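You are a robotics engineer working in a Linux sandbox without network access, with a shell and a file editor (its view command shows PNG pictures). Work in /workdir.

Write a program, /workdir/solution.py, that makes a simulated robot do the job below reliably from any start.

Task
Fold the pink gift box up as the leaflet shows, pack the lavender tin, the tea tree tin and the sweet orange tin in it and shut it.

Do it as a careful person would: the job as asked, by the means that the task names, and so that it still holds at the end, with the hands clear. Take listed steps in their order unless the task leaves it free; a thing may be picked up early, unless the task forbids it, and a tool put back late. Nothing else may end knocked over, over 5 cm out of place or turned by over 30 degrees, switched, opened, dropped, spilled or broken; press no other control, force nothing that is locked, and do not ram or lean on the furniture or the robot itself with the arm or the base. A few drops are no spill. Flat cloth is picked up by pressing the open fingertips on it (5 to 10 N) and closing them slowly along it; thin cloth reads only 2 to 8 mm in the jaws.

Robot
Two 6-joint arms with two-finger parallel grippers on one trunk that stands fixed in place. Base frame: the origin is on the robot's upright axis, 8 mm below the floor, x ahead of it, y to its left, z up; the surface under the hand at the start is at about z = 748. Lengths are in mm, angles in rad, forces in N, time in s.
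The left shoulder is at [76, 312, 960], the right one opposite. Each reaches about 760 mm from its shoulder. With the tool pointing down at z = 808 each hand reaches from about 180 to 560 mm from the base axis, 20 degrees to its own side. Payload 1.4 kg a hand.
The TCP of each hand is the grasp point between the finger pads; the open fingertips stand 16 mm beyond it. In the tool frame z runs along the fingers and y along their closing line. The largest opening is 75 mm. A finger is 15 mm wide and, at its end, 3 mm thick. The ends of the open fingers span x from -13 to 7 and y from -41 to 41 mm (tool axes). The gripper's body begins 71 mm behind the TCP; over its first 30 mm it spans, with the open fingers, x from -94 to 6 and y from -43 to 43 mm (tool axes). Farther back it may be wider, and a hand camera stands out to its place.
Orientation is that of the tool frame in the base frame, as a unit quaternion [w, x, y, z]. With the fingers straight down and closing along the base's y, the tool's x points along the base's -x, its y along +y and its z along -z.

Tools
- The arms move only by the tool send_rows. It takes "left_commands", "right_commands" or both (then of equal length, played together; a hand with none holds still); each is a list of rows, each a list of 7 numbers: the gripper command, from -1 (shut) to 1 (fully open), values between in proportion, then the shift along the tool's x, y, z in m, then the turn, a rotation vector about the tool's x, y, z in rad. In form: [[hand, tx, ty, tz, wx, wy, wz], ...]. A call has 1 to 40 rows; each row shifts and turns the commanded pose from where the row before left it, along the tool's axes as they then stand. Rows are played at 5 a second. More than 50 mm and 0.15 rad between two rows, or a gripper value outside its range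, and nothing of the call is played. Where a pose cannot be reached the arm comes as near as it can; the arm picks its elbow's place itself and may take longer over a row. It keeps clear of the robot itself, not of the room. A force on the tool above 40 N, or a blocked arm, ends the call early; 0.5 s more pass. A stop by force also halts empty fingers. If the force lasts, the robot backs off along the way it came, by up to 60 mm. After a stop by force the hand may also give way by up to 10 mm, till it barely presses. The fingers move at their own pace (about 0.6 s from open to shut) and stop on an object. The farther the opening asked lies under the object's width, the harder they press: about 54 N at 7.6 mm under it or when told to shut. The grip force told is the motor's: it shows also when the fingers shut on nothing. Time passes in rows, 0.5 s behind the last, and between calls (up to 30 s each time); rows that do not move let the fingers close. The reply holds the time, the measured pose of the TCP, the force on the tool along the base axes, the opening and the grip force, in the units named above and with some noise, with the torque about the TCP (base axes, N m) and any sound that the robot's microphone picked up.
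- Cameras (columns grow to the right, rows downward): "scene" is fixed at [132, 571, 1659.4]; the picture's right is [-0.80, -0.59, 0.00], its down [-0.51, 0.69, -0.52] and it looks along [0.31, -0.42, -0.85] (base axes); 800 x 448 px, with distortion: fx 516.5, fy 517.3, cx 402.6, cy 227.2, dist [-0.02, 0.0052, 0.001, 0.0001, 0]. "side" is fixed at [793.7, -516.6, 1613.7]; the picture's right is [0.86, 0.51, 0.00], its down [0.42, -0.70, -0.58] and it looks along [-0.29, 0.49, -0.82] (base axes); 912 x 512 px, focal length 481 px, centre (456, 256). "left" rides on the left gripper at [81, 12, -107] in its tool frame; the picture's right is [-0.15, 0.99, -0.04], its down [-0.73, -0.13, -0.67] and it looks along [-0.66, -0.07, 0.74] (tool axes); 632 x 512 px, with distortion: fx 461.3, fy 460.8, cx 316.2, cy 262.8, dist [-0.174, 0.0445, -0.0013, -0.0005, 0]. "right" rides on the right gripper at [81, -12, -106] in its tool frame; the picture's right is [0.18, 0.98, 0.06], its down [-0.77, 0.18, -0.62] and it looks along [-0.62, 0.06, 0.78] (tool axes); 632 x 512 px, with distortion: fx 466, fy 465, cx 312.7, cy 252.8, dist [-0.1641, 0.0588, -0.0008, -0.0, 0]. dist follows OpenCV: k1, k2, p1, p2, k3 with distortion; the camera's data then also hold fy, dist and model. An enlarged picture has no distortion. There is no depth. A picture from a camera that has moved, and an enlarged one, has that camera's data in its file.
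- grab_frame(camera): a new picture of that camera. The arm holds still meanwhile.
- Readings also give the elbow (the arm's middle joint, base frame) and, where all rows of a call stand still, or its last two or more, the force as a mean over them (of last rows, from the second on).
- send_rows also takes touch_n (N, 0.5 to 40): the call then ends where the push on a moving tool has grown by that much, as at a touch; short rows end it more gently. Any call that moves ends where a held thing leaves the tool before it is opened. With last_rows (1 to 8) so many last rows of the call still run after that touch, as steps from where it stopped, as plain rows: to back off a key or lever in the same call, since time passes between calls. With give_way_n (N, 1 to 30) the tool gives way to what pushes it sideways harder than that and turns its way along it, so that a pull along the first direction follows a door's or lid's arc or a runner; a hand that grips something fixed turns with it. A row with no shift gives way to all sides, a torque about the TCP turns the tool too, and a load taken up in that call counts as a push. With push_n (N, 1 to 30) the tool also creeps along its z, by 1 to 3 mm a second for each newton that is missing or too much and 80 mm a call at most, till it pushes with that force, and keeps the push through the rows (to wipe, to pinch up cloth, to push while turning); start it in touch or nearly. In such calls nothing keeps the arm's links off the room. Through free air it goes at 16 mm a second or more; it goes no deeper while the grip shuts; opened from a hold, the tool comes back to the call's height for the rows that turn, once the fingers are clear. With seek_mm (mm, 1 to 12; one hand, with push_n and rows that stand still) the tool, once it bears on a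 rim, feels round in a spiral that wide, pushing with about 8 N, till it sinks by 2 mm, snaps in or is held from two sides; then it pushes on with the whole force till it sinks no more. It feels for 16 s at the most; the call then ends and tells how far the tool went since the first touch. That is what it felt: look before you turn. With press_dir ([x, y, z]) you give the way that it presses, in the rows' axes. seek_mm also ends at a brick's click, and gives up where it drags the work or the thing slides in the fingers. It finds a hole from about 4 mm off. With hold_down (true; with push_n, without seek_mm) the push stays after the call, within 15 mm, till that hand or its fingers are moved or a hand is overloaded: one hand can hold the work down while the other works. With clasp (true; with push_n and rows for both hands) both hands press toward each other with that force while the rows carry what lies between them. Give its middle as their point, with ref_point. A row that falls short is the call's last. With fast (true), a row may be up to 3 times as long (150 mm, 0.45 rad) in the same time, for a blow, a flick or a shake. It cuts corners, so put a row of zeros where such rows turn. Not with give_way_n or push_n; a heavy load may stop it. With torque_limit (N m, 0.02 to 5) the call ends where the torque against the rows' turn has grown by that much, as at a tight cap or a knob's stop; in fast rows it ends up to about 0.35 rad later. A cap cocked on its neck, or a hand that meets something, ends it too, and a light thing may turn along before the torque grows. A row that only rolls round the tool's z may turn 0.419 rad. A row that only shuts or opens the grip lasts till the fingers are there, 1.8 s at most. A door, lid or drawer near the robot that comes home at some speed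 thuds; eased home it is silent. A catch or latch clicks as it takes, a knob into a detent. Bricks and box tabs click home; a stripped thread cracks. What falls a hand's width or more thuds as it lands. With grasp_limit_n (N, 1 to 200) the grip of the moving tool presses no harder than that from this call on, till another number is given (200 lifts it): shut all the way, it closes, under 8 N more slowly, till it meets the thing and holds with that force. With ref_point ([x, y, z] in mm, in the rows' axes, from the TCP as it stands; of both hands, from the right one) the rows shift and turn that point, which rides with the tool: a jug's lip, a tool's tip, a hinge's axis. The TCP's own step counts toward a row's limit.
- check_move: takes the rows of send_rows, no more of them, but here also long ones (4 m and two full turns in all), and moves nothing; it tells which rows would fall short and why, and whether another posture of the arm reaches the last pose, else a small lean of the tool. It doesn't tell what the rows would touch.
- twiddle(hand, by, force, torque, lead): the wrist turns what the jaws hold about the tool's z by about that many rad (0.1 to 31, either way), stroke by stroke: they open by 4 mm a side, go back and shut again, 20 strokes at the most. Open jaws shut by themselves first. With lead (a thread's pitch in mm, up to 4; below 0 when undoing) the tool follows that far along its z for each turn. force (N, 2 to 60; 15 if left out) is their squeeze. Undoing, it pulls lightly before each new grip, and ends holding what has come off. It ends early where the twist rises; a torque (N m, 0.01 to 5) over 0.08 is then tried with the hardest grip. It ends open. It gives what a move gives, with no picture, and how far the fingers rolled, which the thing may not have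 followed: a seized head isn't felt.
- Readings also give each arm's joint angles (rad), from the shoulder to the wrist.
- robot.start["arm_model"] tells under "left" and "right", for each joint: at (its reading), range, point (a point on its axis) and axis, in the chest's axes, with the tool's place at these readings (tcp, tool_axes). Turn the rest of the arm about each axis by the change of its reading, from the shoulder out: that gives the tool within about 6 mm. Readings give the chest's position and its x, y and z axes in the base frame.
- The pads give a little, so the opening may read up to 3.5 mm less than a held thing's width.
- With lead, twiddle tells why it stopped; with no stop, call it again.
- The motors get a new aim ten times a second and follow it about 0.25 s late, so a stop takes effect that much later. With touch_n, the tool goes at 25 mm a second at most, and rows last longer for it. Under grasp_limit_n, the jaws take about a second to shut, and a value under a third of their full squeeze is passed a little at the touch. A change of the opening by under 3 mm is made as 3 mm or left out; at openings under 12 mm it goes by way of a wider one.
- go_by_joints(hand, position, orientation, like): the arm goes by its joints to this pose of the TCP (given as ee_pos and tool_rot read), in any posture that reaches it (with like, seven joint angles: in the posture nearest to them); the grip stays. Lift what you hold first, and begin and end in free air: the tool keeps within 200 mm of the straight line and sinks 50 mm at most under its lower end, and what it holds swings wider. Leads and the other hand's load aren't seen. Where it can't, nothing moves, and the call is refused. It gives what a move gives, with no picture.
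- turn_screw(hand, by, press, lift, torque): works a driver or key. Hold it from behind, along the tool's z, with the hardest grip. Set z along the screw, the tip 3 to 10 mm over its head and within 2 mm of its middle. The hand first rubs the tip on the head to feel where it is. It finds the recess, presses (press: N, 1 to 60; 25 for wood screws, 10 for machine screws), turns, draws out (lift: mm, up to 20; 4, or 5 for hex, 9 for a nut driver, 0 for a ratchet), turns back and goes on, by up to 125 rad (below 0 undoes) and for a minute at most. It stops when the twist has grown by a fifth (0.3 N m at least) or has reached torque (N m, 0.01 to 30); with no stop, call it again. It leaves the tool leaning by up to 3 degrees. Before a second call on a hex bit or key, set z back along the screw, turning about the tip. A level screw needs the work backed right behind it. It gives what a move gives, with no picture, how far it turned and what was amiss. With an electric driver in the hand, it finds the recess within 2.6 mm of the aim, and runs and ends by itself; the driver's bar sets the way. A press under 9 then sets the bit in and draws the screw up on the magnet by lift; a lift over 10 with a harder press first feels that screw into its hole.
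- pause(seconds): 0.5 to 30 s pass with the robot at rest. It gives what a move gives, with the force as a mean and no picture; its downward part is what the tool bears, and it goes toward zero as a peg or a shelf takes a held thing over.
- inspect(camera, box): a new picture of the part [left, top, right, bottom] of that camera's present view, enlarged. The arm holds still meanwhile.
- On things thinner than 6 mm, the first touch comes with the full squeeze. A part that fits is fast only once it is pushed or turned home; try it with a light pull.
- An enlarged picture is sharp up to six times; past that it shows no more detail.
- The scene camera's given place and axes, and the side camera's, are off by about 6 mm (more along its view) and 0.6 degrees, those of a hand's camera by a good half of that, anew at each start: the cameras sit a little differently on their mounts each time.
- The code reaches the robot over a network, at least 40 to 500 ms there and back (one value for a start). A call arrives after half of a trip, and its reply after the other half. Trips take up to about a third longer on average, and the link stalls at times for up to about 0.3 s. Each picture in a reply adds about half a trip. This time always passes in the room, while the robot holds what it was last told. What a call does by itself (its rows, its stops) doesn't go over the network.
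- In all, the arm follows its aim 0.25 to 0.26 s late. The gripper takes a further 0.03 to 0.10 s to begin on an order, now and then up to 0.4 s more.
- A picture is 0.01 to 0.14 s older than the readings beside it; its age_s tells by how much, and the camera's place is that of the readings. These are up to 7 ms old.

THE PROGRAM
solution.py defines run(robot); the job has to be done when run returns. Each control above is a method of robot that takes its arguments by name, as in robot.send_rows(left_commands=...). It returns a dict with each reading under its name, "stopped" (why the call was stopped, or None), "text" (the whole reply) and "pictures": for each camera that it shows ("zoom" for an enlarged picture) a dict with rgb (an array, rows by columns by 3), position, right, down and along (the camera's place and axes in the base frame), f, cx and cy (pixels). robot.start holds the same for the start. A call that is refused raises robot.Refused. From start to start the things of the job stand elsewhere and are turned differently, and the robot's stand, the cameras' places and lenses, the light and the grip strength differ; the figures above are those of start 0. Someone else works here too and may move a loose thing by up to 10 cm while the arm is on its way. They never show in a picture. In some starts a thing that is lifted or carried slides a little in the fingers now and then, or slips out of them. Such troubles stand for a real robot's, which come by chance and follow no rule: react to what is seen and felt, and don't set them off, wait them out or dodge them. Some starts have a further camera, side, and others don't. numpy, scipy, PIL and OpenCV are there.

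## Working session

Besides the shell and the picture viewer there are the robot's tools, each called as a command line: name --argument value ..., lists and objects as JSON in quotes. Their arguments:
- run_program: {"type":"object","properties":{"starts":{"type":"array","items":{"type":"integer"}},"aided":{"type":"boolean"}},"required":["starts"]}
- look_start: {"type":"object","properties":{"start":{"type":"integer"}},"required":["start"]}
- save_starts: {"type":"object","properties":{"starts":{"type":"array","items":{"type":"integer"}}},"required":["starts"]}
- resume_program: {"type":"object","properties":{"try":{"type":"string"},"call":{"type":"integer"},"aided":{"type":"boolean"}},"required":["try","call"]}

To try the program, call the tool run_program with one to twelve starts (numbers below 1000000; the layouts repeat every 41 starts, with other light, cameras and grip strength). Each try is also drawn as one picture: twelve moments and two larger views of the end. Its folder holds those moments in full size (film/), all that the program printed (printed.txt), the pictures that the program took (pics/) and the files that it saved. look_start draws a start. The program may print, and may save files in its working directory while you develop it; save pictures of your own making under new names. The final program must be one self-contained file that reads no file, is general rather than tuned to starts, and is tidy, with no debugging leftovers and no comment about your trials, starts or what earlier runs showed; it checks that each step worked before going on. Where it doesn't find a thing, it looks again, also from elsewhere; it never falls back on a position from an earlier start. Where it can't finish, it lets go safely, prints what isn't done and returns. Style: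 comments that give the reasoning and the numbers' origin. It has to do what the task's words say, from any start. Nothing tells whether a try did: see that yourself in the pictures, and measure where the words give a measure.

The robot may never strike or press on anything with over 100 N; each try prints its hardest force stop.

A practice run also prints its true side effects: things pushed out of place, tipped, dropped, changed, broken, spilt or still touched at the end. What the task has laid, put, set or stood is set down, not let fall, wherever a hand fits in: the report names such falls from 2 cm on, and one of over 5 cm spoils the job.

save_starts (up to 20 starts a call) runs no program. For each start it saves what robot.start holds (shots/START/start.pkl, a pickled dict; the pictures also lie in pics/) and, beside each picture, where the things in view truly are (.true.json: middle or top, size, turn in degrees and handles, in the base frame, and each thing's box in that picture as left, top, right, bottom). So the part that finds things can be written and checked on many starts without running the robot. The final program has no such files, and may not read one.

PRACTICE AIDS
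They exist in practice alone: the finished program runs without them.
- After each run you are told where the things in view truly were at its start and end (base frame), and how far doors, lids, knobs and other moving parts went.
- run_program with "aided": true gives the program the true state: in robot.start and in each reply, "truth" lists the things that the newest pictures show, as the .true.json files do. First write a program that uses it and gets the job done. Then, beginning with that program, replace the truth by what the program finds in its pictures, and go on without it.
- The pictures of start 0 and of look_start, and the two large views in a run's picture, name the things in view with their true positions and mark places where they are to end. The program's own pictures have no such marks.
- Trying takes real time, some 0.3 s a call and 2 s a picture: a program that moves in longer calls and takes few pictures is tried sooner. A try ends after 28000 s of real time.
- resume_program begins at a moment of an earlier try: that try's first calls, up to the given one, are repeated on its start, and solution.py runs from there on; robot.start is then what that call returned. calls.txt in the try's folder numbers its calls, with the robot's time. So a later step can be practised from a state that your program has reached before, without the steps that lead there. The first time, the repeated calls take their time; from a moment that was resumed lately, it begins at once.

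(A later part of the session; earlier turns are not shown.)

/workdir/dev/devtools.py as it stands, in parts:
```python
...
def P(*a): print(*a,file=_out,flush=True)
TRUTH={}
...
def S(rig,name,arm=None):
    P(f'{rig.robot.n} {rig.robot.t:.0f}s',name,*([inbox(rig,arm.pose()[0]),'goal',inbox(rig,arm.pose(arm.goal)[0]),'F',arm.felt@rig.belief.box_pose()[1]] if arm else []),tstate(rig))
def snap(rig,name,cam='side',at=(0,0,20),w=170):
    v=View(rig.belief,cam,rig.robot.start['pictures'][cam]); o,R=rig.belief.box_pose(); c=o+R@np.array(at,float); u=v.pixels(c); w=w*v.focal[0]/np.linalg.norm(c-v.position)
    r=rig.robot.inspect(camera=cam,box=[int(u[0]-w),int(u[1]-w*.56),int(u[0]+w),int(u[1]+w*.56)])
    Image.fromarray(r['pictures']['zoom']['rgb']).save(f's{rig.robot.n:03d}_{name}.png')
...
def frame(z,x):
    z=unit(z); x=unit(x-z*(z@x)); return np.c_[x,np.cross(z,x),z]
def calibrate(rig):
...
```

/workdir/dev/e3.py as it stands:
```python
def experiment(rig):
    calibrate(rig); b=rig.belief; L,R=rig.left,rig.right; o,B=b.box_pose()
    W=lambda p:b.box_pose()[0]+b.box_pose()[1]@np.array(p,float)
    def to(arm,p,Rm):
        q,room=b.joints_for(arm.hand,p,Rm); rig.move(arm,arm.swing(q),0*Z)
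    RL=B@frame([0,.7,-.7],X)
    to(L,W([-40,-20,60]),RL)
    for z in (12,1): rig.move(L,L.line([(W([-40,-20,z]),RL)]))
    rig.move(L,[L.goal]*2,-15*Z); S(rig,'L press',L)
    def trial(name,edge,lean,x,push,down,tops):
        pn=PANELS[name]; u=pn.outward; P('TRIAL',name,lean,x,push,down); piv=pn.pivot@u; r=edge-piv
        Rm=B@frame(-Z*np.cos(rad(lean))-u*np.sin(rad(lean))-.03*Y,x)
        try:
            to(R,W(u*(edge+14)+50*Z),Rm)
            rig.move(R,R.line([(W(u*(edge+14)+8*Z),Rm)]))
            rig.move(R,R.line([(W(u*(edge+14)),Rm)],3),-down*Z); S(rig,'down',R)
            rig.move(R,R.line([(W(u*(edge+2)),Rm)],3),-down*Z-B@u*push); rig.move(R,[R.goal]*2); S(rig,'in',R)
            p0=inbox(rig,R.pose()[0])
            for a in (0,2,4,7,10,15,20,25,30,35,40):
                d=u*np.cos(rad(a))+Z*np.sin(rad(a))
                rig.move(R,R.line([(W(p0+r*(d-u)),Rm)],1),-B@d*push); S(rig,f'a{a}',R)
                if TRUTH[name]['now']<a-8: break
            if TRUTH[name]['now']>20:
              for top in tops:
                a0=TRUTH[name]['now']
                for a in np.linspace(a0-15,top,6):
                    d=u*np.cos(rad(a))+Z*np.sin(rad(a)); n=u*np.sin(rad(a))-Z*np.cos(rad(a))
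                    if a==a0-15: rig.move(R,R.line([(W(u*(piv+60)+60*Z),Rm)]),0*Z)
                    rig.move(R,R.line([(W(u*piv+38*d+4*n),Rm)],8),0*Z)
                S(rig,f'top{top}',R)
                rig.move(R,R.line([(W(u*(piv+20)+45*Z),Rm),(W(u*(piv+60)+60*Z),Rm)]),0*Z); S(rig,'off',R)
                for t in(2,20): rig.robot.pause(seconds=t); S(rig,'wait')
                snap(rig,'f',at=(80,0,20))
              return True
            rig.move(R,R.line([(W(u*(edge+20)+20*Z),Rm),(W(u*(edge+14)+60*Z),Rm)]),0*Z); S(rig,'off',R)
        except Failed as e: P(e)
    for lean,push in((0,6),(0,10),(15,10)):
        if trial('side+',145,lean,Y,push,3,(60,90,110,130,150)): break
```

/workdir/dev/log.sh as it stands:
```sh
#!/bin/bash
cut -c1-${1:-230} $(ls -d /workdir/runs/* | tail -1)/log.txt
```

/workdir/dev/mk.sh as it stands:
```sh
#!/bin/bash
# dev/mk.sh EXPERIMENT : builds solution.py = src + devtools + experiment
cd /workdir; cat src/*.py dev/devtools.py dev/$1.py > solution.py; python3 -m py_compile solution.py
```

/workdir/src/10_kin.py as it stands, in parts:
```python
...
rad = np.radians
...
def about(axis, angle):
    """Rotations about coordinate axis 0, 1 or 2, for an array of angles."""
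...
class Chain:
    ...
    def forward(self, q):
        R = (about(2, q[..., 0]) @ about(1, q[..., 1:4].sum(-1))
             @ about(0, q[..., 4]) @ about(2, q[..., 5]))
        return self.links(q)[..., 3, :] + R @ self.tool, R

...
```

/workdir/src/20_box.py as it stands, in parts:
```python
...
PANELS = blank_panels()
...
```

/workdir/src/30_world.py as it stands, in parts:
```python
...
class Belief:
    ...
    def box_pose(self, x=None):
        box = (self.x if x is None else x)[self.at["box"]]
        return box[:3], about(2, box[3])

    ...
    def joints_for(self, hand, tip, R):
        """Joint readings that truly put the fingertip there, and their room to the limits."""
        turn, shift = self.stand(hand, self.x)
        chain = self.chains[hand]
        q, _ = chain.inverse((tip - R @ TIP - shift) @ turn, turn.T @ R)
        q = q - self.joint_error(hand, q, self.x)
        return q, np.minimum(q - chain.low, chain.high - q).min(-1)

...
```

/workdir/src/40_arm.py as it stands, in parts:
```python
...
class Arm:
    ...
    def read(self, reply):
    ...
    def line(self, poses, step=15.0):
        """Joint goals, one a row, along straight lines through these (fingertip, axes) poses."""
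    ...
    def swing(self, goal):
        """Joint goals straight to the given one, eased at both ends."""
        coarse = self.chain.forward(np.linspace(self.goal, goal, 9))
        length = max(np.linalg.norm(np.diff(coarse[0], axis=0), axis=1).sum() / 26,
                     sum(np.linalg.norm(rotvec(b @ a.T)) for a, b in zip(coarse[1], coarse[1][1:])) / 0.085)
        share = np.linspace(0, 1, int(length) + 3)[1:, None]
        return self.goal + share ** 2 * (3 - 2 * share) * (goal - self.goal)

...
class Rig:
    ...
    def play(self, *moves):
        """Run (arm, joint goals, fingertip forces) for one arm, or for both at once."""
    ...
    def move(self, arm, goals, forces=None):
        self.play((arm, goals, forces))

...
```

run_program --starts '[8]' --aided true

```text
start 8: the program ran to its end; ended at 50 s after 35 calls; force stops 0; side effects: gift box is still touched; picture: runs/015_start8/film.png
truly, at the start (base frame, mm): pink gift box middle [405.0, -35.0, 744.0], turned 163.0 degrees; lavender tin middle [367.0, 343.0, 756.0], turned 120.0 degrees; pink gift box inside top [405.0, -37.0, 745.0], turned 163.0 degrees; tea tree tin middle [438.0, 311.0, 756.0], turned 38.0 degrees; sweet orange tin middle [294.0, 413.0, 756.0], turned -165.0 degrees; pink gift box right side middle [290.0, 0.0, 744.0], turned to 0.0 degrees (shut 90.0, open 0.0); pink gift box right front ear middle [316.0, 84.0, 744.0], turned to -0.0 degrees (shut 90.0, open 0.0); pink gift box right back ear middle [265.0, -81.0, 744.0], turned to 0.0 degrees (shut 90.0, open 0.0); tin tray middle [385.0, 348.0, 748.0], turned -132.0 degrees; pink gift box front wall middle [431.0, 47.0, 744.0], turned to -0.0 degrees (shut 90.0, open 0.0); pink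 gift box wall top middle [439.0, 73.0, 744.0], turned to -0.0 degrees (shut 90.0, open 0.0); pink gift box back wall middle [380.0, -117.0, 744.0], turned to -0.0 degrees (shut 90.0, open 0.0); pink gift box inner wall middle [447.0, 98.0, 744.0], turned to -0.0 degrees (shut 90.0, open 0.0); pink gift box right lid wing middle [251.0, -164.0, 744.0], turned to 0.0 degrees (shut 90.0, open 0.0); pink gift box lid middle [356.0, -194.0, 744.0], turned to -0.0 degrees (shut 90.0, open 0.0); pink gift box left side middle [520.0, -71.0, 744.0], turned to 0.0 degrees (shut 90.0, open 0.0)
truly, at the end (base frame, mm): pink gift box middle [406.0, -37.0, 744.0], turned 163.0 degrees; lavender tin middle [367.0, 343.0, 756.0], turned 120.0 degrees; pink gift box inside top [406.0, -38.0, 745.0], turned 163.0 degrees; tea tree tin middle [438.0, 311.0, 756.0], turned 38.0 degrees; sweet orange tin middle [294.0, 413.0, 756.0], turned -165.0 degrees; pink gift box front wall middle [432.0, 45.0, 744.0], turned to 0.0 degrees (shut 90.0, open 0.0); pink gift box left side middle [521.0, -73.0, 744.0], turned to 0.0 degrees (shut 90.0, open 0.0); pink gift box wall top middle [440.0, 71.0, 744.0], turned to -0.0 degrees (shut 90.0, open 0.0); pink gift box left front ear middle [548.0, 11.0, 744.0], turned to 0.0 degrees (shut 90.0, open 0.0); pink gift box inner wall middle [448.0, 97.0, 744.0], turned to -0.0 degrees (shut 90.0, open 0.0); pink gift box back wall middle [381.0, -118.0, 744.0], turned to -0.0 degrees (shut 90.0, open 0.0); pink gift box left back ear middle [496.0, -154.0, 744.0], turned to 0.0 degrees (shut 90.0, open 0.0); pink gift box right side middle [291.0, 0.0, 744.0], turned to 0.0 degrees (shut 90.0, open 0.0); pink gift box right front ear middle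 [318.0, 83.0, 744.0], turned to 0.0 degrees (shut 90.0, open 0.0); pink gift box right back ear middle [266.0, -82.0, 744.0], turned to 0.0 degrees (shut 90.0, open 0.0); pink gift box lid middle [356.0, -195.0, 744.0], turned to 0.0 degrees (shut 90.0, open 0.0)
truly, parts that move: pink gift box right side turns from 90 (shut) to 0 (open) degrees: 0 at the start, 0 to 0 on the way, 0 at the end; pink gift box right front ear turns from 90 (shut) to 0 (open) degrees: -0 at the start, -0 to -0 on the way, 0 at the end; pink gift box right back ear turns from 90 (shut) to 0 (open) degrees: 0 at the start, 0 to 0 on the way, 0 at the end; pink gift box front wall turns from 90 (shut) to 0 (open) degrees: -0 at the start, -0 to -0 on the way, 0 at the end; pink gift box wall top turns from 90 (shut) to 0 (open) degrees: -0 at the start, -0 to -0 on the way, -0 at the end; pink gift box back wall turns from 90 (shut) to 0 (open) degrees: -0 at the start, -0 to -0 on the way, -0 at the end; pink gift box inner wall turns from 90 (shut) to 0 (open) degrees: -0 at the start, -0 to -0 on the way, -0 at the end; pink gift box right lid wing turns from 90 (shut) to 0 (open) degrees: 0 at the start, 0 to 0 on the way, 0 at the end
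```

```bash
cd /workdir && dev/log.sh | tail -n +9
```

```text
32 50s L press [-40.6 -22.1   2. ] goal [-40.1 -20.    1. ] F [ 1.3 -2.1 16.9] box[406, -37, 744] 163 t0 
TRIAL side+ 0 [0. 1. 0.] 6 3
right hand would fall short: row 16, 17, 18, 19, 20 (row 16: the arm would meet the other arm; short by 23.0 mm and 0.052 rad; no clear posture reaches the last pose from here; it does with the tool turned by [0.244, -0.087, -0.01
TRIAL side+ 0 [0. 1. 0.] 10 3
right hand would fall short: row 16, 17, 18, 19, 20 (row 16: the arm would meet the other arm; short by 23.0 mm and 0.052 rad; no clear posture reaches the last pose from here; it does with the tool turned by [0.244, -0.087, -0.01
TRIAL side+ 15 [0. 1. 0.] 10 3
right hand would fall short: row 15, 16, 17, 18, 19, 20 (row 15: the arm would meet the other arm; short by 27.0 mm and 0.07 rad; no clear posture reaches the last pose from here; it does with the tool turned by [-0.087, -0.244, 0
```

```bash
cd /workdir && sed -i "s/trial('side+',145,lean,Y/trial('side+',145,lean,-Y/; s/frame(\[0,.7,-.7\],X)/frame([0,.6,-.8],X)/" dev/e3.py; dev/mk.sh e3
```

```text
(no output)
```

run_program --starts '[8]' --aided true

```text
start 8: the program ran to its end; ended at 58 s after 38 calls; force stops 0; side effects: gift box is still touched; picture: runs/016_start8/film.png
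truly, at the start (base frame, mm): pink gift box middle [405.0, -35.0, 744.0], turned 163.0 degrees; lavender tin middle [367.0, 343.0, 756.0], turned 120.0 degrees; pink gift box inside top [405.0, -37.0, 745.0], turned 163.0 degrees; tea tree tin middle [438.0, 311.0, 756.0], turned 38.0 degrees; sweet orange tin middle [294.0, 413.0, 756.0], turned -165.0 degrees; pink gift box right side middle [290.0, 0.0, 744.0], turned to 0.0 degrees (shut 90.0, open 0.0); pink gift box right front ear middle [316.0, 84.0, 744.0], turned to -0.0 degrees (shut 90.0, open 0.0); pink gift box right back ear middle [265.0, -81.0, 744.0], turned to 0.0 degrees (shut 90.0, open 0.0); tin tray middle [385.0, 348.0, 748.0], turned -132.0 degrees; pink gift box front wall middle [431.0, 47.0, 744.0], turned to -0.0 degrees (shut 90.0, open 0.0); pink gift box wall top middle [439.0, 73.0, 744.0], turned to -0.0 degrees (shut 90.0, open 0.0); pink gift box back wall middle [380.0, -117.0, 744.0], turned to -0.0 degrees (shut 90.0, open 0.0); pink gift box inner wall middle [447.0, 98.0, 744.0], turned to -0.0 degrees (shut 90.0, open 0.0); pink gift box right lid wing middle [251.0, -164.0, 744.0], turned to 0.0 degrees (shut 90.0, open 0.0); pink gift box lid middle [356.0, -194.0, 744.0], turned to -0.0 degrees (shut 90.0, open 0.0); pink gift box left side middle [520.0, -71.0, 744.0], turned to 0.0 degrees (shut 90.0, open 0.0)
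truly, at the end (base frame, mm): pink gift box middle [405.0, -36.0, 744.0], turned 163.0 degrees; lavender tin middle [367.0, 343.0, 756.0], turned 120.0 degrees; pink gift box inside top [405.0, -37.0, 745.0], turned 163.0 degrees; tea tree tin middle [438.0, 311.0, 756.0], turned 38.0 degrees; sweet orange tin middle [294.0, 413.0, 756.0], turned -165.0 degrees; pink gift box front wall middle [431.0, 46.0, 744.0], turned to 0.0 degrees (shut 90.0, open 0.0); pink gift box left side middle [520.0, -72.0, 744.0], turned to 0.0 degrees (shut 90.0, open 0.0); pink gift box wall top middle [439.0, 72.0, 744.0], turned to -0.0 degrees (shut 90.0, open 0.0); pink gift box right side middle [290.0, 0.0, 744.0], turned to 0.0 degrees (shut 90.0, open 0.0); pink gift box left front ear middle [546.0, 12.0, 744.0], turned to 0.0 degrees (shut 90.0, open 0.0); pink gift box right back ear middle [265.0, -82.0, 744.0], turned to 0.0 degrees (shut 90.0, open 0.0); pink gift box inner wall middle [447.0, 98.0, 744.0], turned to -0.0 degrees (shut 90.0, open 0.0); pink gift box back wall middle [380.0, -118.0, 744.0], turned to 0.0 degrees (shut 90.0, open 0.0); pink gift box left back ear middle [495.0, -153.0, 744.0], turned to 0.0 degrees (shut 90.0, open 0.0); pink gift box right front ear middle [316.0, 83.0, 744.0], turned to 0.0 degrees (shut 90.0, open 0.0); pink gift box right lid wing middle [250.0, -165.0, 744.0], turned to 0.0 degrees (shut 90.0, open 0.0)
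truly, parts that move: pink gift box right side turns from 90 (shut) to 0 (open) degrees: 0 at the start, 0 to 0 on the way, 0 at the end; pink gift box right front ear turns from 90 (shut) to 0 (open) degrees: -0 at the start, -0 to -0 on the way, 0 at the end; pink gift box right back ear turns from 90 (shut) to 0 (open) degrees: 0 at the start, 0 to 0 on the way, 0 at the end; pink gift box front wall turns from 90 (shut) to 0 (open) degrees: -0 at the start, -0 to -0 on the way, 0 at the end; pink gift box wall top turns from 90 (shut) to 0 (open) degrees: -0 at the start, -0 to -0 on the way, -0 at the end; pink gift box back wall turns from 90 (shut) to 0 (open) degrees: -0 at the start, -0 to -0 on the way, 0 at the end; pink gift box inner wall turns from 90 (shut) to 0 (open) degrees: -0 at the start, -0 to -0 on the way, -0 at the end; pink gift box right lid wing turns from 90 (shut) to 0 (open) degrees: 0 at the start, 0 to 0 on the way, 0 at the end
```

```bash
cd /workdir && dev/log.sh | tail -n +9
```

```text
32 50s L press [-40.7 -23.9   3.2] goal [-40.1 -20.    1. ] F [-0.3 -2.5 18.5] box[405, -36, 744] 163 t0 
TRIAL side+ 0 [-0. -1. -0.] 6 3
the right hand cannot reach along its way
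TRIAL side+ 0 [-0. -1. -0.] 10 3
the right hand cannot reach along its way
TRIAL side+ 15 [-0. -1. -0.] 10 3
the right hand cannot reach along its way
```

```bash
cd /workdir && sed -i "s/trial('side+',145,lean,-Y/trial('side+',145,lean,Y/; s/frame(\[0,.6,-.8\],X)/frame([-.2,.6,-.8],X)/; s/-.03\*Y/-.2*Y/; s/in((0,6),(0,10),(15,10))/in((15,7),(15,11),(5,11))/; s/W(\[-40,-20,/W([-25,-20,/g" dev/e3.py; dev/mk.sh e3
```

```text
(no output)
```

run_program --starts '[8]' --aided true

```text
start 8: the program ran to its end; ended at 113 s after 100 calls; force stops 0; side effects: gift box is still touched; picture: runs/017_start8/film.png
truly, at the start (base frame, mm): pink gift box middle [405.0, -35.0, 744.0], turned 163.0 degrees; lavender tin middle [367.0, 343.0, 756.0], turned 120.0 degrees; pink gift box inside top [405.0, -37.0, 745.0], turned 163.0 degrees; tea tree tin middle [438.0, 311.0, 756.0], turned 38.0 degrees; sweet orange tin middle [294.0, 413.0, 756.0], turned -165.0 degrees; pink gift box right side middle [290.0, 0.0, 744.0], turned to 0.0 degrees (shut 90.0, open 0.0); pink gift box right front ear middle [316.0, 84.0, 744.0], turned to -0.0 degrees (shut 90.0, open 0.0); pink gift box right back ear middle [265.0, -81.0, 744.0], turned to 0.0 degrees (shut 90.0, open 0.0); tin tray middle [385.0, 348.0, 748.0], turned -132.0 degrees; pink gift box front wall middle [431.0, 47.0, 744.0], turned to -0.0 degrees (shut 90.0, open 0.0); pink gift box wall top middle [439.0, 73.0, 744.0], turned to -0.0 degrees (shut 90.0, open 0.0); pink gift box back wall middle [380.0, -117.0, 744.0], turned to -0.0 degrees (shut 90.0, open 0.0); pink gift box inner wall middle [447.0, 98.0, 744.0], turned to -0.0 degrees (shut 90.0, open 0.0); pink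 gift box right lid wing middle [251.0, -164.0, 744.0], turned to 0.0 degrees (shut 90.0, open 0.0); pink gift box lid middle [356.0, -194.0, 744.0], turned to -0.0 degrees (shut 90.0, open 0.0); pink gift box left side middle [520.0, -71.0, 744.0], turned to 0.0 degrees (shut 90.0, open 0.0)
truly, at the end (base frame, mm): pink gift box middle [425.0, -42.0, 744.0], turned 166.0 degrees; pink gift box inside top [425.0, -43.0, 745.0], turned 166.0 degrees; tea tree tin middle [438.0, 311.0, 756.0], turned 38.0 degrees; sweet orange tin middle [294.0, 413.0, 756.0], turned -165.0 degrees; pink gift box front wall middle [446.0, 42.0, 744.0], turned to 0.0 degrees (shut 90.0, open 0.0); pink gift box wall top middle [452.0, 68.0, 744.0], turned to -0.0 degrees (shut 90.0, open 0.0); pink gift box right side middle [308.0, -13.0, 744.0], turned to -0.0 degrees (shut 90.0, open 0.0); pink gift box left side middle [542.0, -71.0, 744.0], turned to 0.0 degrees (shut 90.0, open 0.0); pink gift box inner wall middle [459.0, 94.0, 744.0], turned to -0.0 degrees (shut 90.0, open 0.0); pink gift box left front ear middle [563.0, 14.0, 744.0], turned to 0.0 degrees (shut 90.0, open 0.0); pink gift box back wall middle [405.0, -125.0, 744.0], turned to 0.0 degrees (shut 90.0, open 0.0); pink gift box right front ear middle [329.0, 72.0, 744.0], turned to 0.1 degrees (shut 90.0, open 0.0); pink gift box right back ear middle [288.0, -96.0, 744.0], turned to 0.1 degrees (shut 90.0, open 0.0); pink gift box left back ear middle [522.0, -153.0, 744.0], turned to 0.0 degrees (shut 90.0, open 0.0); pink gift box lid middle [385.0, -203.0, 744.0], turned to -0.0 degrees (shut 90.0, open 0.0); pink gift box right lid wing middle [278.0, -179.0, 744.0], turned to 0.0 degrees (shut 90.0,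 open 0.0)
truly, parts that move: pink gift box right side turns from 90 (shut) to 0 (open) degrees: 0 at the start, 0 to 0 on the way, -0 at the end; pink gift box right front ear turns from 90 (shut) to 0 (open) degrees: -0 at the start, -0 to 0.1 on the way, 0.1 at the end; pink gift box right back ear turns from 90 (shut) to 0 (open) degrees: 0 at the start, 0 to 0.1 on the way, 0.1 at the end; pink gift box front wall turns from 90 (shut) to 0 (open) degrees: -0 at the start, -0 to -0 on the way, 0 at the end; pink gift box wall top turns from 90 (shut) to 0 (open) degrees: -0 at the start, -0 to -0 on the way, -0 at the end; pink gift box back wall turns from 90 (shut) to 0 (open) degrees: -0 at the start, -0 to -0 on the way, 0 at the end; pink gift box inner wall turns from 90 (shut) to 0 (open) degrees: -0 at the start, -0 to -0 on the way, -0 at the end; pink gift box right lid wing turns from 90 (shut) to 0 (open) degrees: 0 at the start, 0 to 0 on the way, 0 at the end
```

```bash
cd /workdir && dev/log.sh | tail -n +9
```

```text
32 50s L press [-25.3 -22.9   1.2] goal [-25.1 -20.    1. ] F [ 2.8 -1.7 17.6] box[405, -36, 744] 163 t0 
TRIAL side+ 15 [0. 1. 0.] 7 3
38 57s down [158.9   4.5   0.2] goal [159.  -0.   0.] F [0.9 1.5 5.5] box[405, -36, 744] 163 t0 
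42 60s in [140.4   2.2   2.6] goal [147.  -0.   0.] F [7.2 1.3 4.7] box[406, -36, 744] 163 t0 
44 62s a0 [110.8  -2.5  11. ] goal [140.3   2.1   2.6] F [-0.3 -2.2 -0.8] box[406, -36, 744] 163 t0 
46 63s a2 [109.8  -0.7  13.9] goal [140.3   2.1   4.3] F [ 0.4 -1.7 -0.5] box[406, -36, 744] 163 t0 
48 64s a4 [110.2   0.4  13.7] goal [140.2   2.1   6. ] F [-0.3 -0.3 -0.7] box[406, -36, 744] 163 t0 
50 66s a7 [109.9   0.9  16. ] goal [140.    2.1   8.5] F [ 0.3 -0.1 -2.4] box[406, -36, 744] 163 t0 
52 67s a10 [109.3   1.1  17.3] goal [139.6   2.1  11. ] F [ 1.2 -0.2 -1.9] box[406, -36, 744] 163 t0 
54 69s off [157.6  -2.4  61.1] goal [159.  -0.  60.] F [ 0.1 -1.3 -1.5] box[406, -36, 744] 163 t0 
TRIAL side+ 15 [0. 1. 0.] 11 3
60 73s down [159.9   4.7   0.1] goal [159.  -0.   0.] F [0.9 0.4 8.4] box[406, -36, 744] 163 t0 
64 76s in [100.5   1.9   8.7] goal [147.  -0.   0.] F [0.9 2.4 1.1] box[406, -36, 744] 163 t0 
68 87s a0 [46.   0.1 25.2] goal [100.5   1.9   8.7] F [ 0.9  0.2 -0.3] box[406, -36, 744] 163 t0 
70 88s a2 [44.9 -3.9 31.9] goal [100.5   1.9  10.4] F [ 0.7  0.1 -1.7] box[406, -36, 744] 163 t0 
72 89s a4 [45.  -4.2 32.5] goal [100.4   1.9  12. ] F [ 0.2 -1.5 -0.9] box[406, -36, 744] 163 t0 
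74 90s a7 [46.1 -2.1 32.5] goal [100.1   1.9  14.6] F [-0.   1.1 -1.5] box[406, -36, 744] 163 t0 
76 92s a10 [46.1 -3.  34.3] goal [99.8  1.9 17.1] F [-0.7 -0.9 -2.7] box[406, -36, 744] 163 t0 
78 95s off [157.8  -1.1  61.4] goal [159.  -0.  60.] F [ 0.6 -3.1 -2.1] box[406, -36, 744] 163 t0 
TRIAL side+ 5 [0. 1. 0.] 11 3
84 99s down [159.3   3.8   0.1] goal [159.  -0.   0.] F [ 0.9 -1.4  8.3] box[406, -36, 744] 163 t0 
88 102s in [130.1  -4.1   1.8] goal [147.  -0.   0.] F [8.4 0.5 3.8] box[416, -40, 744] 164 t0 
90 106s a0 [ 74.5 -12.   15.5] goal [130.1  -4.1   1.8] F [0.9 2.8 0.6] box[425, -42, 744] 166 t0 
92 107s a2 [ 72.9 -13.   17.5] goal [130.1  -4.1   3.5] F [-1.1 -1.9 -2.1] box[425, -42, 744] 166 t0 
94 108s a4 [ 72.2 -12.6  17.8] goal [130.   -4.1   5.2] F [-0.1 -0.7 -0.3] box[425, -42, 744] 166 t0 
96 110s a7 [ 71.1 -13.6  20.7] goal [129.7  -4.1   7.7] F [-0.6 -0.6 -0.7] box[425, -42, 744] 166 t0 
98 111s a10 [ 71.9 -11.3  21. ] goal [129.3  -4.1  10.2] F [ 0.5 -0.6 -2.8] box[425, -42, 744] 166 t0 
100 113s off [158.2  -1.6  59.3] goal [159.  -0.  60.] F [-0.1 -0.4 -1.7] box[425, -42, 744] 166 t0 
```

```bash
cd /workdir && sed -i "s/frame(\[-.2,.6,-.8\],X)/frame([-.1,.5,-.85],X)/; s/-.2\*Y/-.0*Y/; s/in((15,7),(15,11),(5,11))/in((0,5),(0,7),(-8,7))/; s/W(\[-25,-20,/W([10,-72,/g; s/p0=inbox(rig,R.pose()\[0\])/p0=u*(edge+2)/" dev/e3.py; dev/mk.sh e3
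```

```text
(no output)
```

run_program --starts '[8]' --aided true

```text
start 8: the program ran to its end; ended at 104 s after 106 calls; force stops 0; side effects: gift box front is still touched; picture: runs/018_start8/film.png
truly, at the start (base frame, mm): pink gift box middle [405.0, -35.0, 744.0], turned 163.0 degrees; lavender tin middle [367.0, 343.0, 756.0], turned 120.0 degrees; pink gift box inside top [405.0, -37.0, 745.0], turned 163.0 degrees; tea tree tin middle [438.0, 311.0, 756.0], turned 38.0 degrees; sweet orange tin middle [294.0, 413.0, 756.0], turned -165.0 degrees; pink gift box right side middle [290.0, 0.0, 744.0], turned to 0.0 degrees (shut 90.0, open 0.0); pink gift box right front ear middle [316.0, 84.0, 744.0], turned to -0.0 degrees (shut 90.0, open 0.0); pink gift box right back ear middle [265.0, -81.0, 744.0], turned to 0.0 degrees (shut 90.0, open 0.0); tin tray middle [385.0, 348.0, 748.0], turned -132.0 degrees; pink gift box front wall middle [431.0, 47.0, 744.0], turned to -0.0 degrees (shut 90.0, open 0.0); pink gift box wall top middle [439.0, 73.0, 744.0], turned to -0.0 degrees (shut 90.0, open 0.0); pink gift box back wall middle [380.0, -117.0, 744.0], turned to -0.0 degrees (shut 90.0, open 0.0); pink gift box inner wall middle [447.0, 98.0, 744.0], turned to -0.0 degrees (shut 90.0, open 0.0); pink gift box right lid wing middle [251.0, -164.0, 744.0], turned to 0.0 degrees (shut 90.0, open 0.0); pink gift box lid middle [356.0, -194.0, 744.0], turned to -0.0 degrees (shut 90.0, open 0.0); pink gift box left side middle [520.0, -71.0, 744.0], turned to 0.0 degrees (shut 90.0, open 0.0)
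truly, at the end (base frame, mm): pink gift box middle [411.0, -37.0, 744.0], turned 164.0 degrees; lavender tin middle [367.0, 343.0, 756.0], turned 120.0 degrees; pink gift box inside top [410.0, -39.0, 745.0], turned 164.0 degrees; tea tree tin middle [438.0, 311.0, 756.0], turned 38.0 degrees; sweet orange tin middle [294.0, 413.0, 756.0], turned -165.0 degrees; pink gift box front wall middle [434.0, 45.0, 744.0], turned to 0.1 degrees (shut 90.0, open 0.0); pink gift box wall top middle [442.0, 71.0, 744.0], turned to 0.0 degrees (shut 90.0, open 0.0); pink gift box inner wall middle [449.0, 97.0, 744.0], turned to 0.0 degrees (shut 90.0, open 0.0); pink gift box right side middle [295.0, -4.0, 744.0], turned to 0.9 degrees (shut 90.0, open 0.0); pink gift box right front ear middle [319.0, 80.0, 744.0], turned to 0.2 degrees (shut 90.0, open 0.0); pink gift box right back ear middle [272.0, -86.0, 744.0], turned to 0.0 degrees (shut 90.0, open 0.0); pink gift box left front ear middle [551.0, 14.0, 744.0], turned to 0.7 degrees (shut 90.0, open 0.0); pink gift box left side middle [527.0, -71.0, 744.0], turned to 0.0 degrees (shut 90.0, open 0.0); pink gift box back wall middle [387.0, -120.0, 744.0], turned to -0.2 degrees (shut 90.0, open 0.0); pink gift box right lid wing middle [259.0, -170.0, 744.0], turned to 0.0 degrees (shut 90.0, open 0.0); pink gift box left back ear middle [503.0, -152.0, 744.0], turned to -0.0 degrees (shut 90.0, open 0.0)
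truly, parts that move: pink gift box right side turns from 90 (shut) to 0 (open) degrees: 0 at the start, 0 to 9.8 on the way, 0.9 at the end; pink gift box right front ear turns from 90 (shut) to 0 (open) degrees: -0 at the start, -0 to 0.2 on the way, 0.2 at the end; pink gift box right back ear turns from 90 (shut) to 0 (open) degrees: 0 at the start, 0 to 0 on the way, 0 at the end; pink gift box front wall turns from 90 (shut) to 0 (open) degrees: -0 at the start, -0 to 0.8 on the way, 0.1 at the end; pink gift box wall top turns from 90 (shut) to 0 (open) degrees: -0 at the start, -0 to -0 on the way, 0 at the end; pink gift box back wall turns from 90 (shut) to 0 (open) degrees: -0 at the start, -0.4 to -0 on the way, -0.2 at the end; pink gift box inner wall turns from 90 (shut) to 0 (open) degrees: -0 at the start, -0 to -0 on the way, 0 at the end; pink gift box right lid wing turns from 90 (shut) to 0 (open) degrees: 0 at the start, 0 to 0 on the way, 0 at the end
```

```bash
cd /workdir && dev/log.sh | tail -n +9
```

```text
32 49s L press [ 10.7 -75.9   1.3] goal [  9.9 -72.    1. ] F [ 0.4 -2.5 18.5] box[405, -35, 744] 163 t0 
TRIAL side+ 0 [0. 1. 0.] 5 3
38 57s down [159.3  -0.1  -1.5] goal [159.  -0.  -0.] F [-0.8 -0.7  5.1] box[405, -35, 744] 163 t0 
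42 59s in [143.4  -2.3  -1.6] goal [147.  -0.  -0.] F [4.8 2.7 4.1] box[405, -36, 744] 163 t0 
44 60s a0 [143.4  -2.3   0.7] goal [147.  -0.  -0.] F [5.5 2.6 1.1] box[405, -36, 744] 163 t0 side+=2
46 62s a2 [143.5  -2.6   2.6] goal [146.9  -0.    1.7] F [ 3.2 -2.5 -1.8] box[406, -36, 744] 163 t0 side+=4
48 63s a4 [143.4  -2.4   3. ] goal [146.9  -0.    3.4] F [ 3.1  0.8 -1.7] box[406, -36, 744] 163 t0 side+=4
50 64s a7 [143.3  -2.4   3. ] goal [146.6  -0.    5.9] F [ 4.6 -0.6 -2.1] box[406, -36, 744] 163 t0 side+=4
52 65s a10 [142.8  -2.4   4.1] goal [146.2  -0.    8.4] F [ 3.8 -0.6 -2.7] box[406, -36, 744] 163 t0 side+=5
54 67s a15 [142.7  -2.6   6.8] goal [145.3  -0.   12.5] F [ 4.1 -1.  -2.9] box[406, -36, 744] 163 t1 side+=8
56 69s a20 [141.6  -1.9   8.9] goal [144.   -0.   16.6] F [ 5.1 -0.2 -2.7] box[406, -36, 745] 163 t1 front=1 side+=10 fe-=1
58 71s off [160.1  -2.2  59.2] goal [159.  -0.  60.] F [ 0.   0.5 -1.3] box[406, -36, 744] 163 t0 fe-=1
TRIAL side+ 0 [0. 1. 0.] 7 3
64 75s down [159.4  -1.   -1.8] goal [159.  -0.  -0.] F [0.4 0.5 4.5] box[406, -36, 744] 163 t0 fe-=1
68 77s in [140.8  -2.2  -1.4] goal [147.  -0.  -0.] F [7.2 1.8 5. ] box[408, -36, 744] 163 t0 fe-=1
70 78s a0 [140.4  -2.5   0.4] goal [147.  -0.  -0.] F [ 8.3  2.8 -0.6] box[408, -36, 744] 163 t0 side+=2 fe-=1
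72 79s a2 [140.1  -1.9   1. ] goal [146.9  -0.    1.7] F [ 6.3  0.4 -0.4] box[408, -37, 744] 164 t0 side+=2 fe-=1
74 81s a4 [139.5  -1.8   1.3] goal [146.9  -0.    3.4] F [ 4.6 -1.5 -1.1] box[409, -37, 744] 164 t0 side+=2 fe-=1
76 82s a7 [139.1  -1.7   3.2] goal [146.6  -0.    5.9] F [ 4.1 -2.5 -2.4] box[409, -37, 744] 164 t0 side+=4 fe-=1
78 83s a10 [138.8  -1.3   3.4] goal [146.2  -0.    8.4] F [ 4.1  1.1 -2.1] box[409, -37, 744] 164 t0 side+=5 fe-=1
80 85s a15 [138.4  -1.2   5.2] goal [145.3  -0.   12.5] F [ 5.6  0.1 -2.9] box[410, -37, 744] 164 t0 side+=7 fe-=1
82 87s off [160.1  -1.8  59.3] goal [159.  -0.  60.] F [-0.2 -1.2 -1.6] box[410, -37, 744] 164 t0 fe-=1
TRIAL side+ -8 [0. 1. 0.] 7 3
88 91s down [159.8   1.5  -1.2] goal [159.  -0.  -0.] F [0.3 1.4 9. ] box[410, -37, 744] 164 t0 fe-=1
92 94s in [138.9   0.2  -1.4] goal [147.  -0.  -0.] F [7.1 3.6 3.2] box[410, -37, 744] 164 t0 fe-=1
94 95s a0 [138.8   0.3  -0.4] goal [147.  -0.  -0.] F [6.6 3.2 0.1] box[410, -37, 744] 164 t0 side+=1 fe-=1
96 96s a2 [138.7   0.2   1.3] goal [146.9  -0.    1.7] F [ 5.4 -1.9 -0.1] box[410, -37, 744] 164 t0 side+=2 fe-=1
98 97s a4 [138.5   0.2   1.4] goal [146.9  -0.    3.4] F [ 5.   1.7 -2.4] box[410, -37, 744] 164 t0 side+=2 fe-=1
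100 99s a7 [138.2   0.3   1.7] goal [146.6  -0.    5.9] F [ 6.3  1.5 -1.8] box[410, -37, 744] 164 t0 side+=3 fe-=1
102 100s a10 [138.1   0.5   2.6] goal [146.2  -0.    8.4] F [ 5.   1.3 -2.1] box[411, -37, 744] 164 t0 side+=4 fe-=1
104 102s a15 [137.7   0.2   4.4] goal [145.3  -0.   12.5] F [ 5.   0.1 -2.4] box[411, -37, 744] 164 t0 side+=6 fe-=1
106 104s off [158.8  -1.7  59.2] goal [159.  -0.  60.] F [-0.5 -0.3 -2.3] box[411, -37, 744] 164 t0 side+=1 fe-=1
```

```bash
cd /workdir && sed -i "s/-B@d\*push)/-B@d*push+2.5*Z)/; s/<a-8: break/<a*.3-2: break/; s/in (0,2,4,7,10,15,20,25,30,35,40)/in (0,5,10,15,20,25,30,35,40,50)/; s/in((0,5),(0,7),(-8,7))/in((0,4),(0,6))/; s/(60,90,110,130,150)/(70,90,110,130,150)/" dev/e3.py; python3 - <<'E'
s=open('/workdir/dev/e3.py').read()
s=s.replace("""np.linspace(a0-15,top,6)""","np.linspace(a0-15*(top>70),top,6)").replace("if a==a0-15: rig.move(R,R.line([(W(u*(piv+60)+60*Z),Rm)]),0*Z)","if a==a0-15: rig.move(R,R.line([(W(u*(piv+60)+60*Z),Rm),(W(u*(piv+60)+38*d*Z),Rm)]),0*Z)")
open('/workdir/dev/e3.py','w').write(s)
E
dev/mk.sh e3
```

```text
(no output)
```

run_program --starts '[8]' --aided true

```text
start 8: the program ran to its end; ended at 82 s after 72 calls; force stops 0; side effects: gift box front is still touched; picture: runs/019_start8/film.png
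truly, at the start (base frame, mm): pink gift box middle [405.0, -35.0, 744.0], turned 163.0 degrees; lavender tin middle [367.0, 343.0, 756.0], turned 120.0 degrees; pink gift box inside top [405.0, -37.0, 745.0], turned 163.0 degrees; tea tree tin middle [438.0, 311.0, 756.0], turned 38.0 degrees; sweet orange tin middle [294.0, 413.0, 756.0], turned -165.0 degrees; pink gift box right side middle [290.0, 0.0, 744.0], turned to 0.0 degrees (shut 90.0, open 0.0); pink gift box right front ear middle [316.0, 84.0, 744.0], turned to -0.0 degrees (shut 90.0, open 0.0); pink gift box right back ear middle [265.0, -81.0, 744.0], turned to 0.0 degrees (shut 90.0, open 0.0); tin tray middle [385.0, 348.0, 748.0], turned -132.0 degrees; pink gift box front wall middle [431.0, 47.0, 744.0], turned to -0.0 degrees (shut 90.0, open 0.0); pink gift box wall top middle [439.0, 73.0, 744.0], turned to -0.0 degrees (shut 90.0, open 0.0); pink gift box back wall middle [380.0, -117.0, 744.0], turned to -0.0 degrees (shut 90.0, open 0.0); pink gift box inner wall middle [447.0, 98.0, 744.0], turned to -0.0 degrees (shut 90.0, open 0.0); pink gift box right lid wing middle [251.0, -164.0, 744.0], turned to 0.0 degrees (shut 90.0, open 0.0); pink gift box lid middle [356.0, -194.0, 744.0], turned to -0.0 degrees (shut 90.0, open 0.0); pink gift box left side middle [520.0, -71.0, 744.0], turned to 0.0 degrees (shut 90.0, open 0.0)
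truly, at the end (base frame, mm): pink gift box middle [408.0, -36.0, 744.0], turned 163.0 degrees; lavender tin middle [367.0, 343.0, 756.0], turned 120.0 degrees; pink gift box inside top [407.0, -38.0, 745.0], turned 163.0 degrees; tea tree tin middle [438.0, 311.0, 756.0], turned 38.0 degrees; sweet orange tin middle [294.0, 413.0, 756.0], turned -165.0 degrees; pink gift box front wall middle [432.0, 46.0, 744.0], turned to 0.0 degrees (shut 90.0, open 0.0); pink gift box wall top middle [440.0, 72.0, 744.0], turned to 0.0 degrees (shut 90.0, open 0.0); pink gift box inner wall middle [448.0, 98.0, 744.0], turned to 0.0 degrees (shut 90.0, open 0.0); pink gift box right side middle [292.0, -2.0, 744.0], turned to -0.0 degrees (shut 90.0, open 0.0); pink gift box right front ear middle [317.0, 82.0, 744.0], turned to 1.3 degrees (shut 90.0, open 0.0); pink gift box right back ear middle [268.0, -84.0, 744.0], turned to 0.0 degrees (shut 90.0, open 0.0); pink gift box left front ear middle [548.0, 13.0, 744.0], turned to 1.2 degrees (shut 90.0, open 0.0); pink gift box left side middle [523.0, -71.0, 744.0], turned to 0.0 degrees (shut 90.0, open 0.0); pink gift box back wall middle [383.0, -119.0, 744.0], turned to -0.1 degrees (shut 90.0, open 0.0); pink gift box right lid wing middle [254.0, -167.0, 744.0], turned to -0.0 degrees (shut 90.0, open 0.0); pink gift box left back ear middle [499.0, -153.0, 744.0], turned to -0.0 degrees (shut 90.0, open 0.0)
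truly, parts that move: pink gift box right side turns from 90 (shut) to 0 (open) degrees: 0 at the start, 0 to 10.3 on the way, -0 at the end; pink gift box right front ear turns from 90 (shut) to 0 (open) degrees: -0 at the start, -0 to 1.3 on the way, 1.3 at the end; pink gift box right back ear turns from 90 (shut) to 0 (open) degrees: 0 at the start, 0 to 0 on the way, 0 at the end; pink gift box front wall turns from 90 (shut) to 0 (open) degrees: -0 at the start, -0 to 1.3 on the way, 0 at the end; pink gift box wall top turns from 90 (shut) to 0 (open) degrees: -0 at the start, -0 to -0 on the way, 0 at the end; pink gift box back wall turns from 90 (shut) to 0 (open) degrees: -0 at the start, -0.4 to -0 on the way, -0.1 at the end; pink gift box inner wall turns from 90 (shut) to 0 (open) degrees: -0 at the start, -0 to -0 on the way, 0 at the end; pink gift box right lid wing turns from 90 (shut) to 0 (open) degrees: 0 at the start, 0 to 0 on the way, -0 at the end
```

```bash
cd /workdir && dev/log.sh | tail -n +9
```

```text
32 49s L press [ 10.3 -75.4   1.1] goal [  9.9 -72.    1. ] F [ 1.9 -1.6 17.7] box[405, -35, 744] 163 t0 
TRIAL side+ 0 [0. 1. 0.] 4 3
38 57s down [159.   -0.   -1.3] goal [159.  -0.  -0.] F [-0.7  0.2  8.3] box[405, -35, 744] 163 t0 
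42 59s in [143.6  -0.6  -0.9] goal [147.  -0.  -0.] F [4.  3.1 3.9] box[405, -36, 744] 163 t0 
44 60s a0 [143.6  -0.8   2.7] goal [147.  -0.  -0.] F [4.2 1.9 0.1] box[405, -36, 744] 163 t0 side+=3
46 62s a5 [143.4  -1.    5.6] goal [146.8  -0.    4.2] F [ 2.3 -0.3 -2.7] box[405, -36, 744] 163 t0 side+=6
48 64s a10 [129.   -4.3  14.2] goal [146.2  -0.    8.4] F [ 0.5 -0.2 -1. ] box[405, -36, 744] 163 t0 
50 66s off [160.4  -0.3  60.1] goal [159.  -0.  60.] F [-0.6 -0.8 -1.3] box[405, -36, 744] 163 t0 
TRIAL side+ 0 [0. 1. 0.] 6 3
56 70s down [159.2  -1.5  -1.5] goal [159.  -0.  -0.] F [ 0.  -0.1  6.6] box[405, -36, 744] 163 t0 
60 72s in [142.6  -1.9  -1.3] goal [147.  -0.  -0.] F [6.6 2.8 3.3] box[406, -36, 744] 163 t0 
62 73s a0 [142.4  -2.    0. ] goal [147.  -0.  -0.] F [ 6.   1.7 -0.9] box[406, -36, 744] 163 t0 side+=1
64 75s a5 [141.7  -1.9   4.5] goal [146.8  -0.    4.2] F [ 4.8  0.8 -2.1] box[407, -36, 744] 163 t0 side+=6
66 77s a10 [141.1  -1.9   7. ] goal [146.2  -0.    8.4] F [ 5.  -0.5 -2.7] box[407, -36, 744] 163 t0 side+=9
68 78s a15 [140.7  -2.    9.4] goal [145.3  -0.   12.5] F [ 4.8 -0.2 -2.8] box[407, -36, 745] 163 t1 front=1 side+=10 fe-=1
70 80s a20 [124.8  -1.1  16.6] goal [144.1  -0.   16.6] F [ 0.6  0.1 -2.6] box[408, -36, 744] 163 t0 fe+=1 fe-=1
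72 82s off [160.1  -1.3  59.7] goal [159.  -0.  60.] F [ 1.   0.3 -1.9] box[408, -36, 744] 163 t0 fe+=1 fe-=1
```

```bash
cd /workdir
cat > src/50_plan.py <<'E'


# ---------------------------------------------------------------------------
# Choosing how to hold a hand
# ---------------------------------------------------------------------------

# Balls (x, y, z, radius) that cover the arm, fitted to where check_move reports a meeting.
TOOL_BALLS = np.array(
    [[-8, 0, -18, 14], [-12, 0, -45, 20], [-50, 0, -55, 18], [-44, 0, -110, 32], [-44, 0, -143, 28],
     [-44, 0, -169, 35], [86, 0, -112, 24], [45, 0, -114, 10]]
    + [[x, y, -80, 14] for x in (-6, -44, -84) for y in (-32, 32)], float)
WRIST_BALLS = np.array([[-64, 0, 0, 37], [-45, 0, -41, 24], [0, 0, -72, 48]], float)
FOREARM = np.linspace(0.2, 1, 5)[:, None]
RADII = np.r_[TOOL_BALLS[:, 3], WRIST_BALLS[:, 3], 35, 30, 32, 38, 45]
SHELF_FRONT, SHELF_LOW, SHELF_HIGH = 162, 777, 858      # the robot's own base plate


def balls(chain, q):
    """Middles of the balls at joint angles q."""
    p, R = chain.forward(q)
    links = chain.links(q)
    wrist = about(2, q[..., 0]) @ about(1, q[..., 1:4].sum(-1))
    return np.concatenate([p[..., None, :] + TOOL_BALLS[:, :3] @ R.swapaxes(-1, -2),
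                           links[..., 3:, :] + WRIST_BALLS[:, :3] @ wrist.swapaxes(-1, -2),
                           links[..., 2:3, :] * (1 - FOREARM) + links[..., 1:2, :] * FOREARM], axis=-2)


def arm_gap(first, second):
    """Least distance between two arms' balls."""
    square = ((first ** 2).sum(-1)[..., None] + (second ** 2).sum(-1)[..., None, :]
              - 2 * first @ second.swapaxes(-1, -2))
    return (np.sqrt(np.maximum(square, 0)) - RADII[:, None] - RADII).min((-1, -2))


def shelf_gap(centres):
    height = np.maximum(np.maximum(centres[..., 2] - SHELF_HIGH, SHELF_LOW - centres[..., 2]), 0)
    return (np.hypot(np.maximum(centres[..., 0] - SHELF_FRONT, 0), height) - RADII).min(-1)


def orientations(directions=130, rolls=24):
    """Tool axes spread evenly over all ways of pointing downward."""
    number = np.arange(directions)[:, None]
    tilt, heading = np.arccos(1 - number / directions), number * np.pi * (3 - 5 ** 0.5)
    roll = np.arange(rolls) * 2 * np.pi / rolls
    return (about(2, heading) @ about(1, np.pi - tilt) @ about(2, roll + heading)).reshape(-1, 3, 3)


ORIENTATIONS = orientations()
E
cat > dev/e3.py <<'E'
def pickhold(rig,arm,p,others):
    q,room=rig.belief.joints_for(arm.hand,p,ORIENTATIONS); ok=room>.25; q=q[ok]; O=ORIENTATIONS[ok]; bl=balls(arm.chain,q)
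    g=arm_gap(bl[:,None],others[None]).min(1); t=(bl[:,3:,2]-RADII[3:]).min(1)-p[2]
    sc=np.minimum(g,90)+np.minimum(t,40)*2+np.minimum(shelf_gap(bl),40)*2-60*O[:,2,2]-200*np.maximum(O[:,2,0]-.3,0); i=sc.argmax(); P('hold',g[i],t[i],O[i].T.round(2)); return O[i]
def experiment(rig):
    calibrate(rig); b=rig.belief; L,R=rig.left,rig.right; o,B=b.box_pose()
    W=lambda p:b.box_pose()[0]+b.box_pose()[1]@np.array(p,float)
    def to(arm,p,Rm):
        q,room=b.joints_for(arm.hand,p,Rm); rig.move(arm,arm.swing(q),0*Z)
    Rm=B@frame(-Z,Y)
    RL=pickhold(rig,L,W([-40,0,0]),balls(R.chain,b.joints_for('right',np.array([W([160,0,50]),W([100,0,0]),W([60,0,30])]),Rm[None])[0]))
    to(L,W([-40,0,60]),RL)
    for z in (12,1): rig.move(L,L.line([(W([-40,0,z]),RL)]))
    rig.move(L,[L.goal]*4,np.linspace(0,-22,4)[:,None]*Z); S(rig,'L press',L)
    def trial(name,edge,push,down,tops):
        pn=PANELS[name]; u=pn.outward; P('TRIAL',name,push,down); piv=pn.pivot@u; r=edge-piv
        try:
            to(R,W(u*(edge+14)+50*Z),Rm)
            rig.move(R,R.line([(W(u*(edge+14)+8*Z),Rm)]))
            rig.move(R,R.line([(W(u*(edge+14)),Rm)],3),-down*Z); S(rig,'down',R)
            rig.move(R,R.line([(W(u*(edge)),Rm)],3),-down*Z-B@u*4)
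            s=np.linspace(0,1,4)[:,None]
            rig.play((R,[R.goal]*4,-down*Z-B@u*(4+s*(push-4))),(L,[L.goal]*4,-22*Z+s*(B@u)*(push-4)));S(rig,'in',R)
            p0=u*edge-Z
            for a in (0,5,10,15,20,25,30,35,40,50,60):
                d=u*np.cos(rad(a))+Z*np.sin(rad(a)); 
                rig.move(R,R.line([(W(p0+r*(d-u)),Rm)],2),-B@d*push+min(a/5,2)*Z); S(rig,f'a{a}',R)
                if TRUTH[name]['now']<a*.3-2: break
            rig.play((R,[R.goal]*4,R.force*(1-s)),(L,[L.goal]*4,-22*Z+(1-s)*(B@u)*(push-4)));S(rig,'relax',R)
            rig.move(R,R.line([(W(u*(edge+14)+60*Z),Rm)]),0*Z); S(rig,'off',R)
            if TRUTH[name]['now']>15:
              for top in tops:
                a0=TRUTH[name]['now']
                for a in np.linspace(a0-15,top,6):
                    d=u*np.cos(rad(a))+Z*np.sin(rad(a)); n=u*np.sin(rad(a))-Z*np.cos(rad(a))
                    if a==a0-15: rig.move(R,R.line([(W(u*(piv+60)+60*Z),Rm),(W(u*(piv+60)+42*d*Z),Rm)]),0*Z)
                    rig.move(R,R.line([(W(u*piv+(44 if a<70 else 38)*d+4*n),Rm)],8),-B@n*3*(a>a0))
                S(rig,f'top{top}',R)
                rig.move(R,R.line([(W(u*(piv+20)+45*Z),Rm),(W(u*(piv+60)+60*Z),Rm)]),0*Z); S(rig,'off',R)
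                for t in(20,): rig.robot.pause(seconds=t); S(rig,'wait')
                snap(rig,'f',at=(80,0,20))
              return True
        except Failed as e: P(e)
    for push in(10,14):
        if trial('side+',145,push,3,(70,90,110,130,150)): break
E
dev/mk.sh e3
```

```text
(no output)
```

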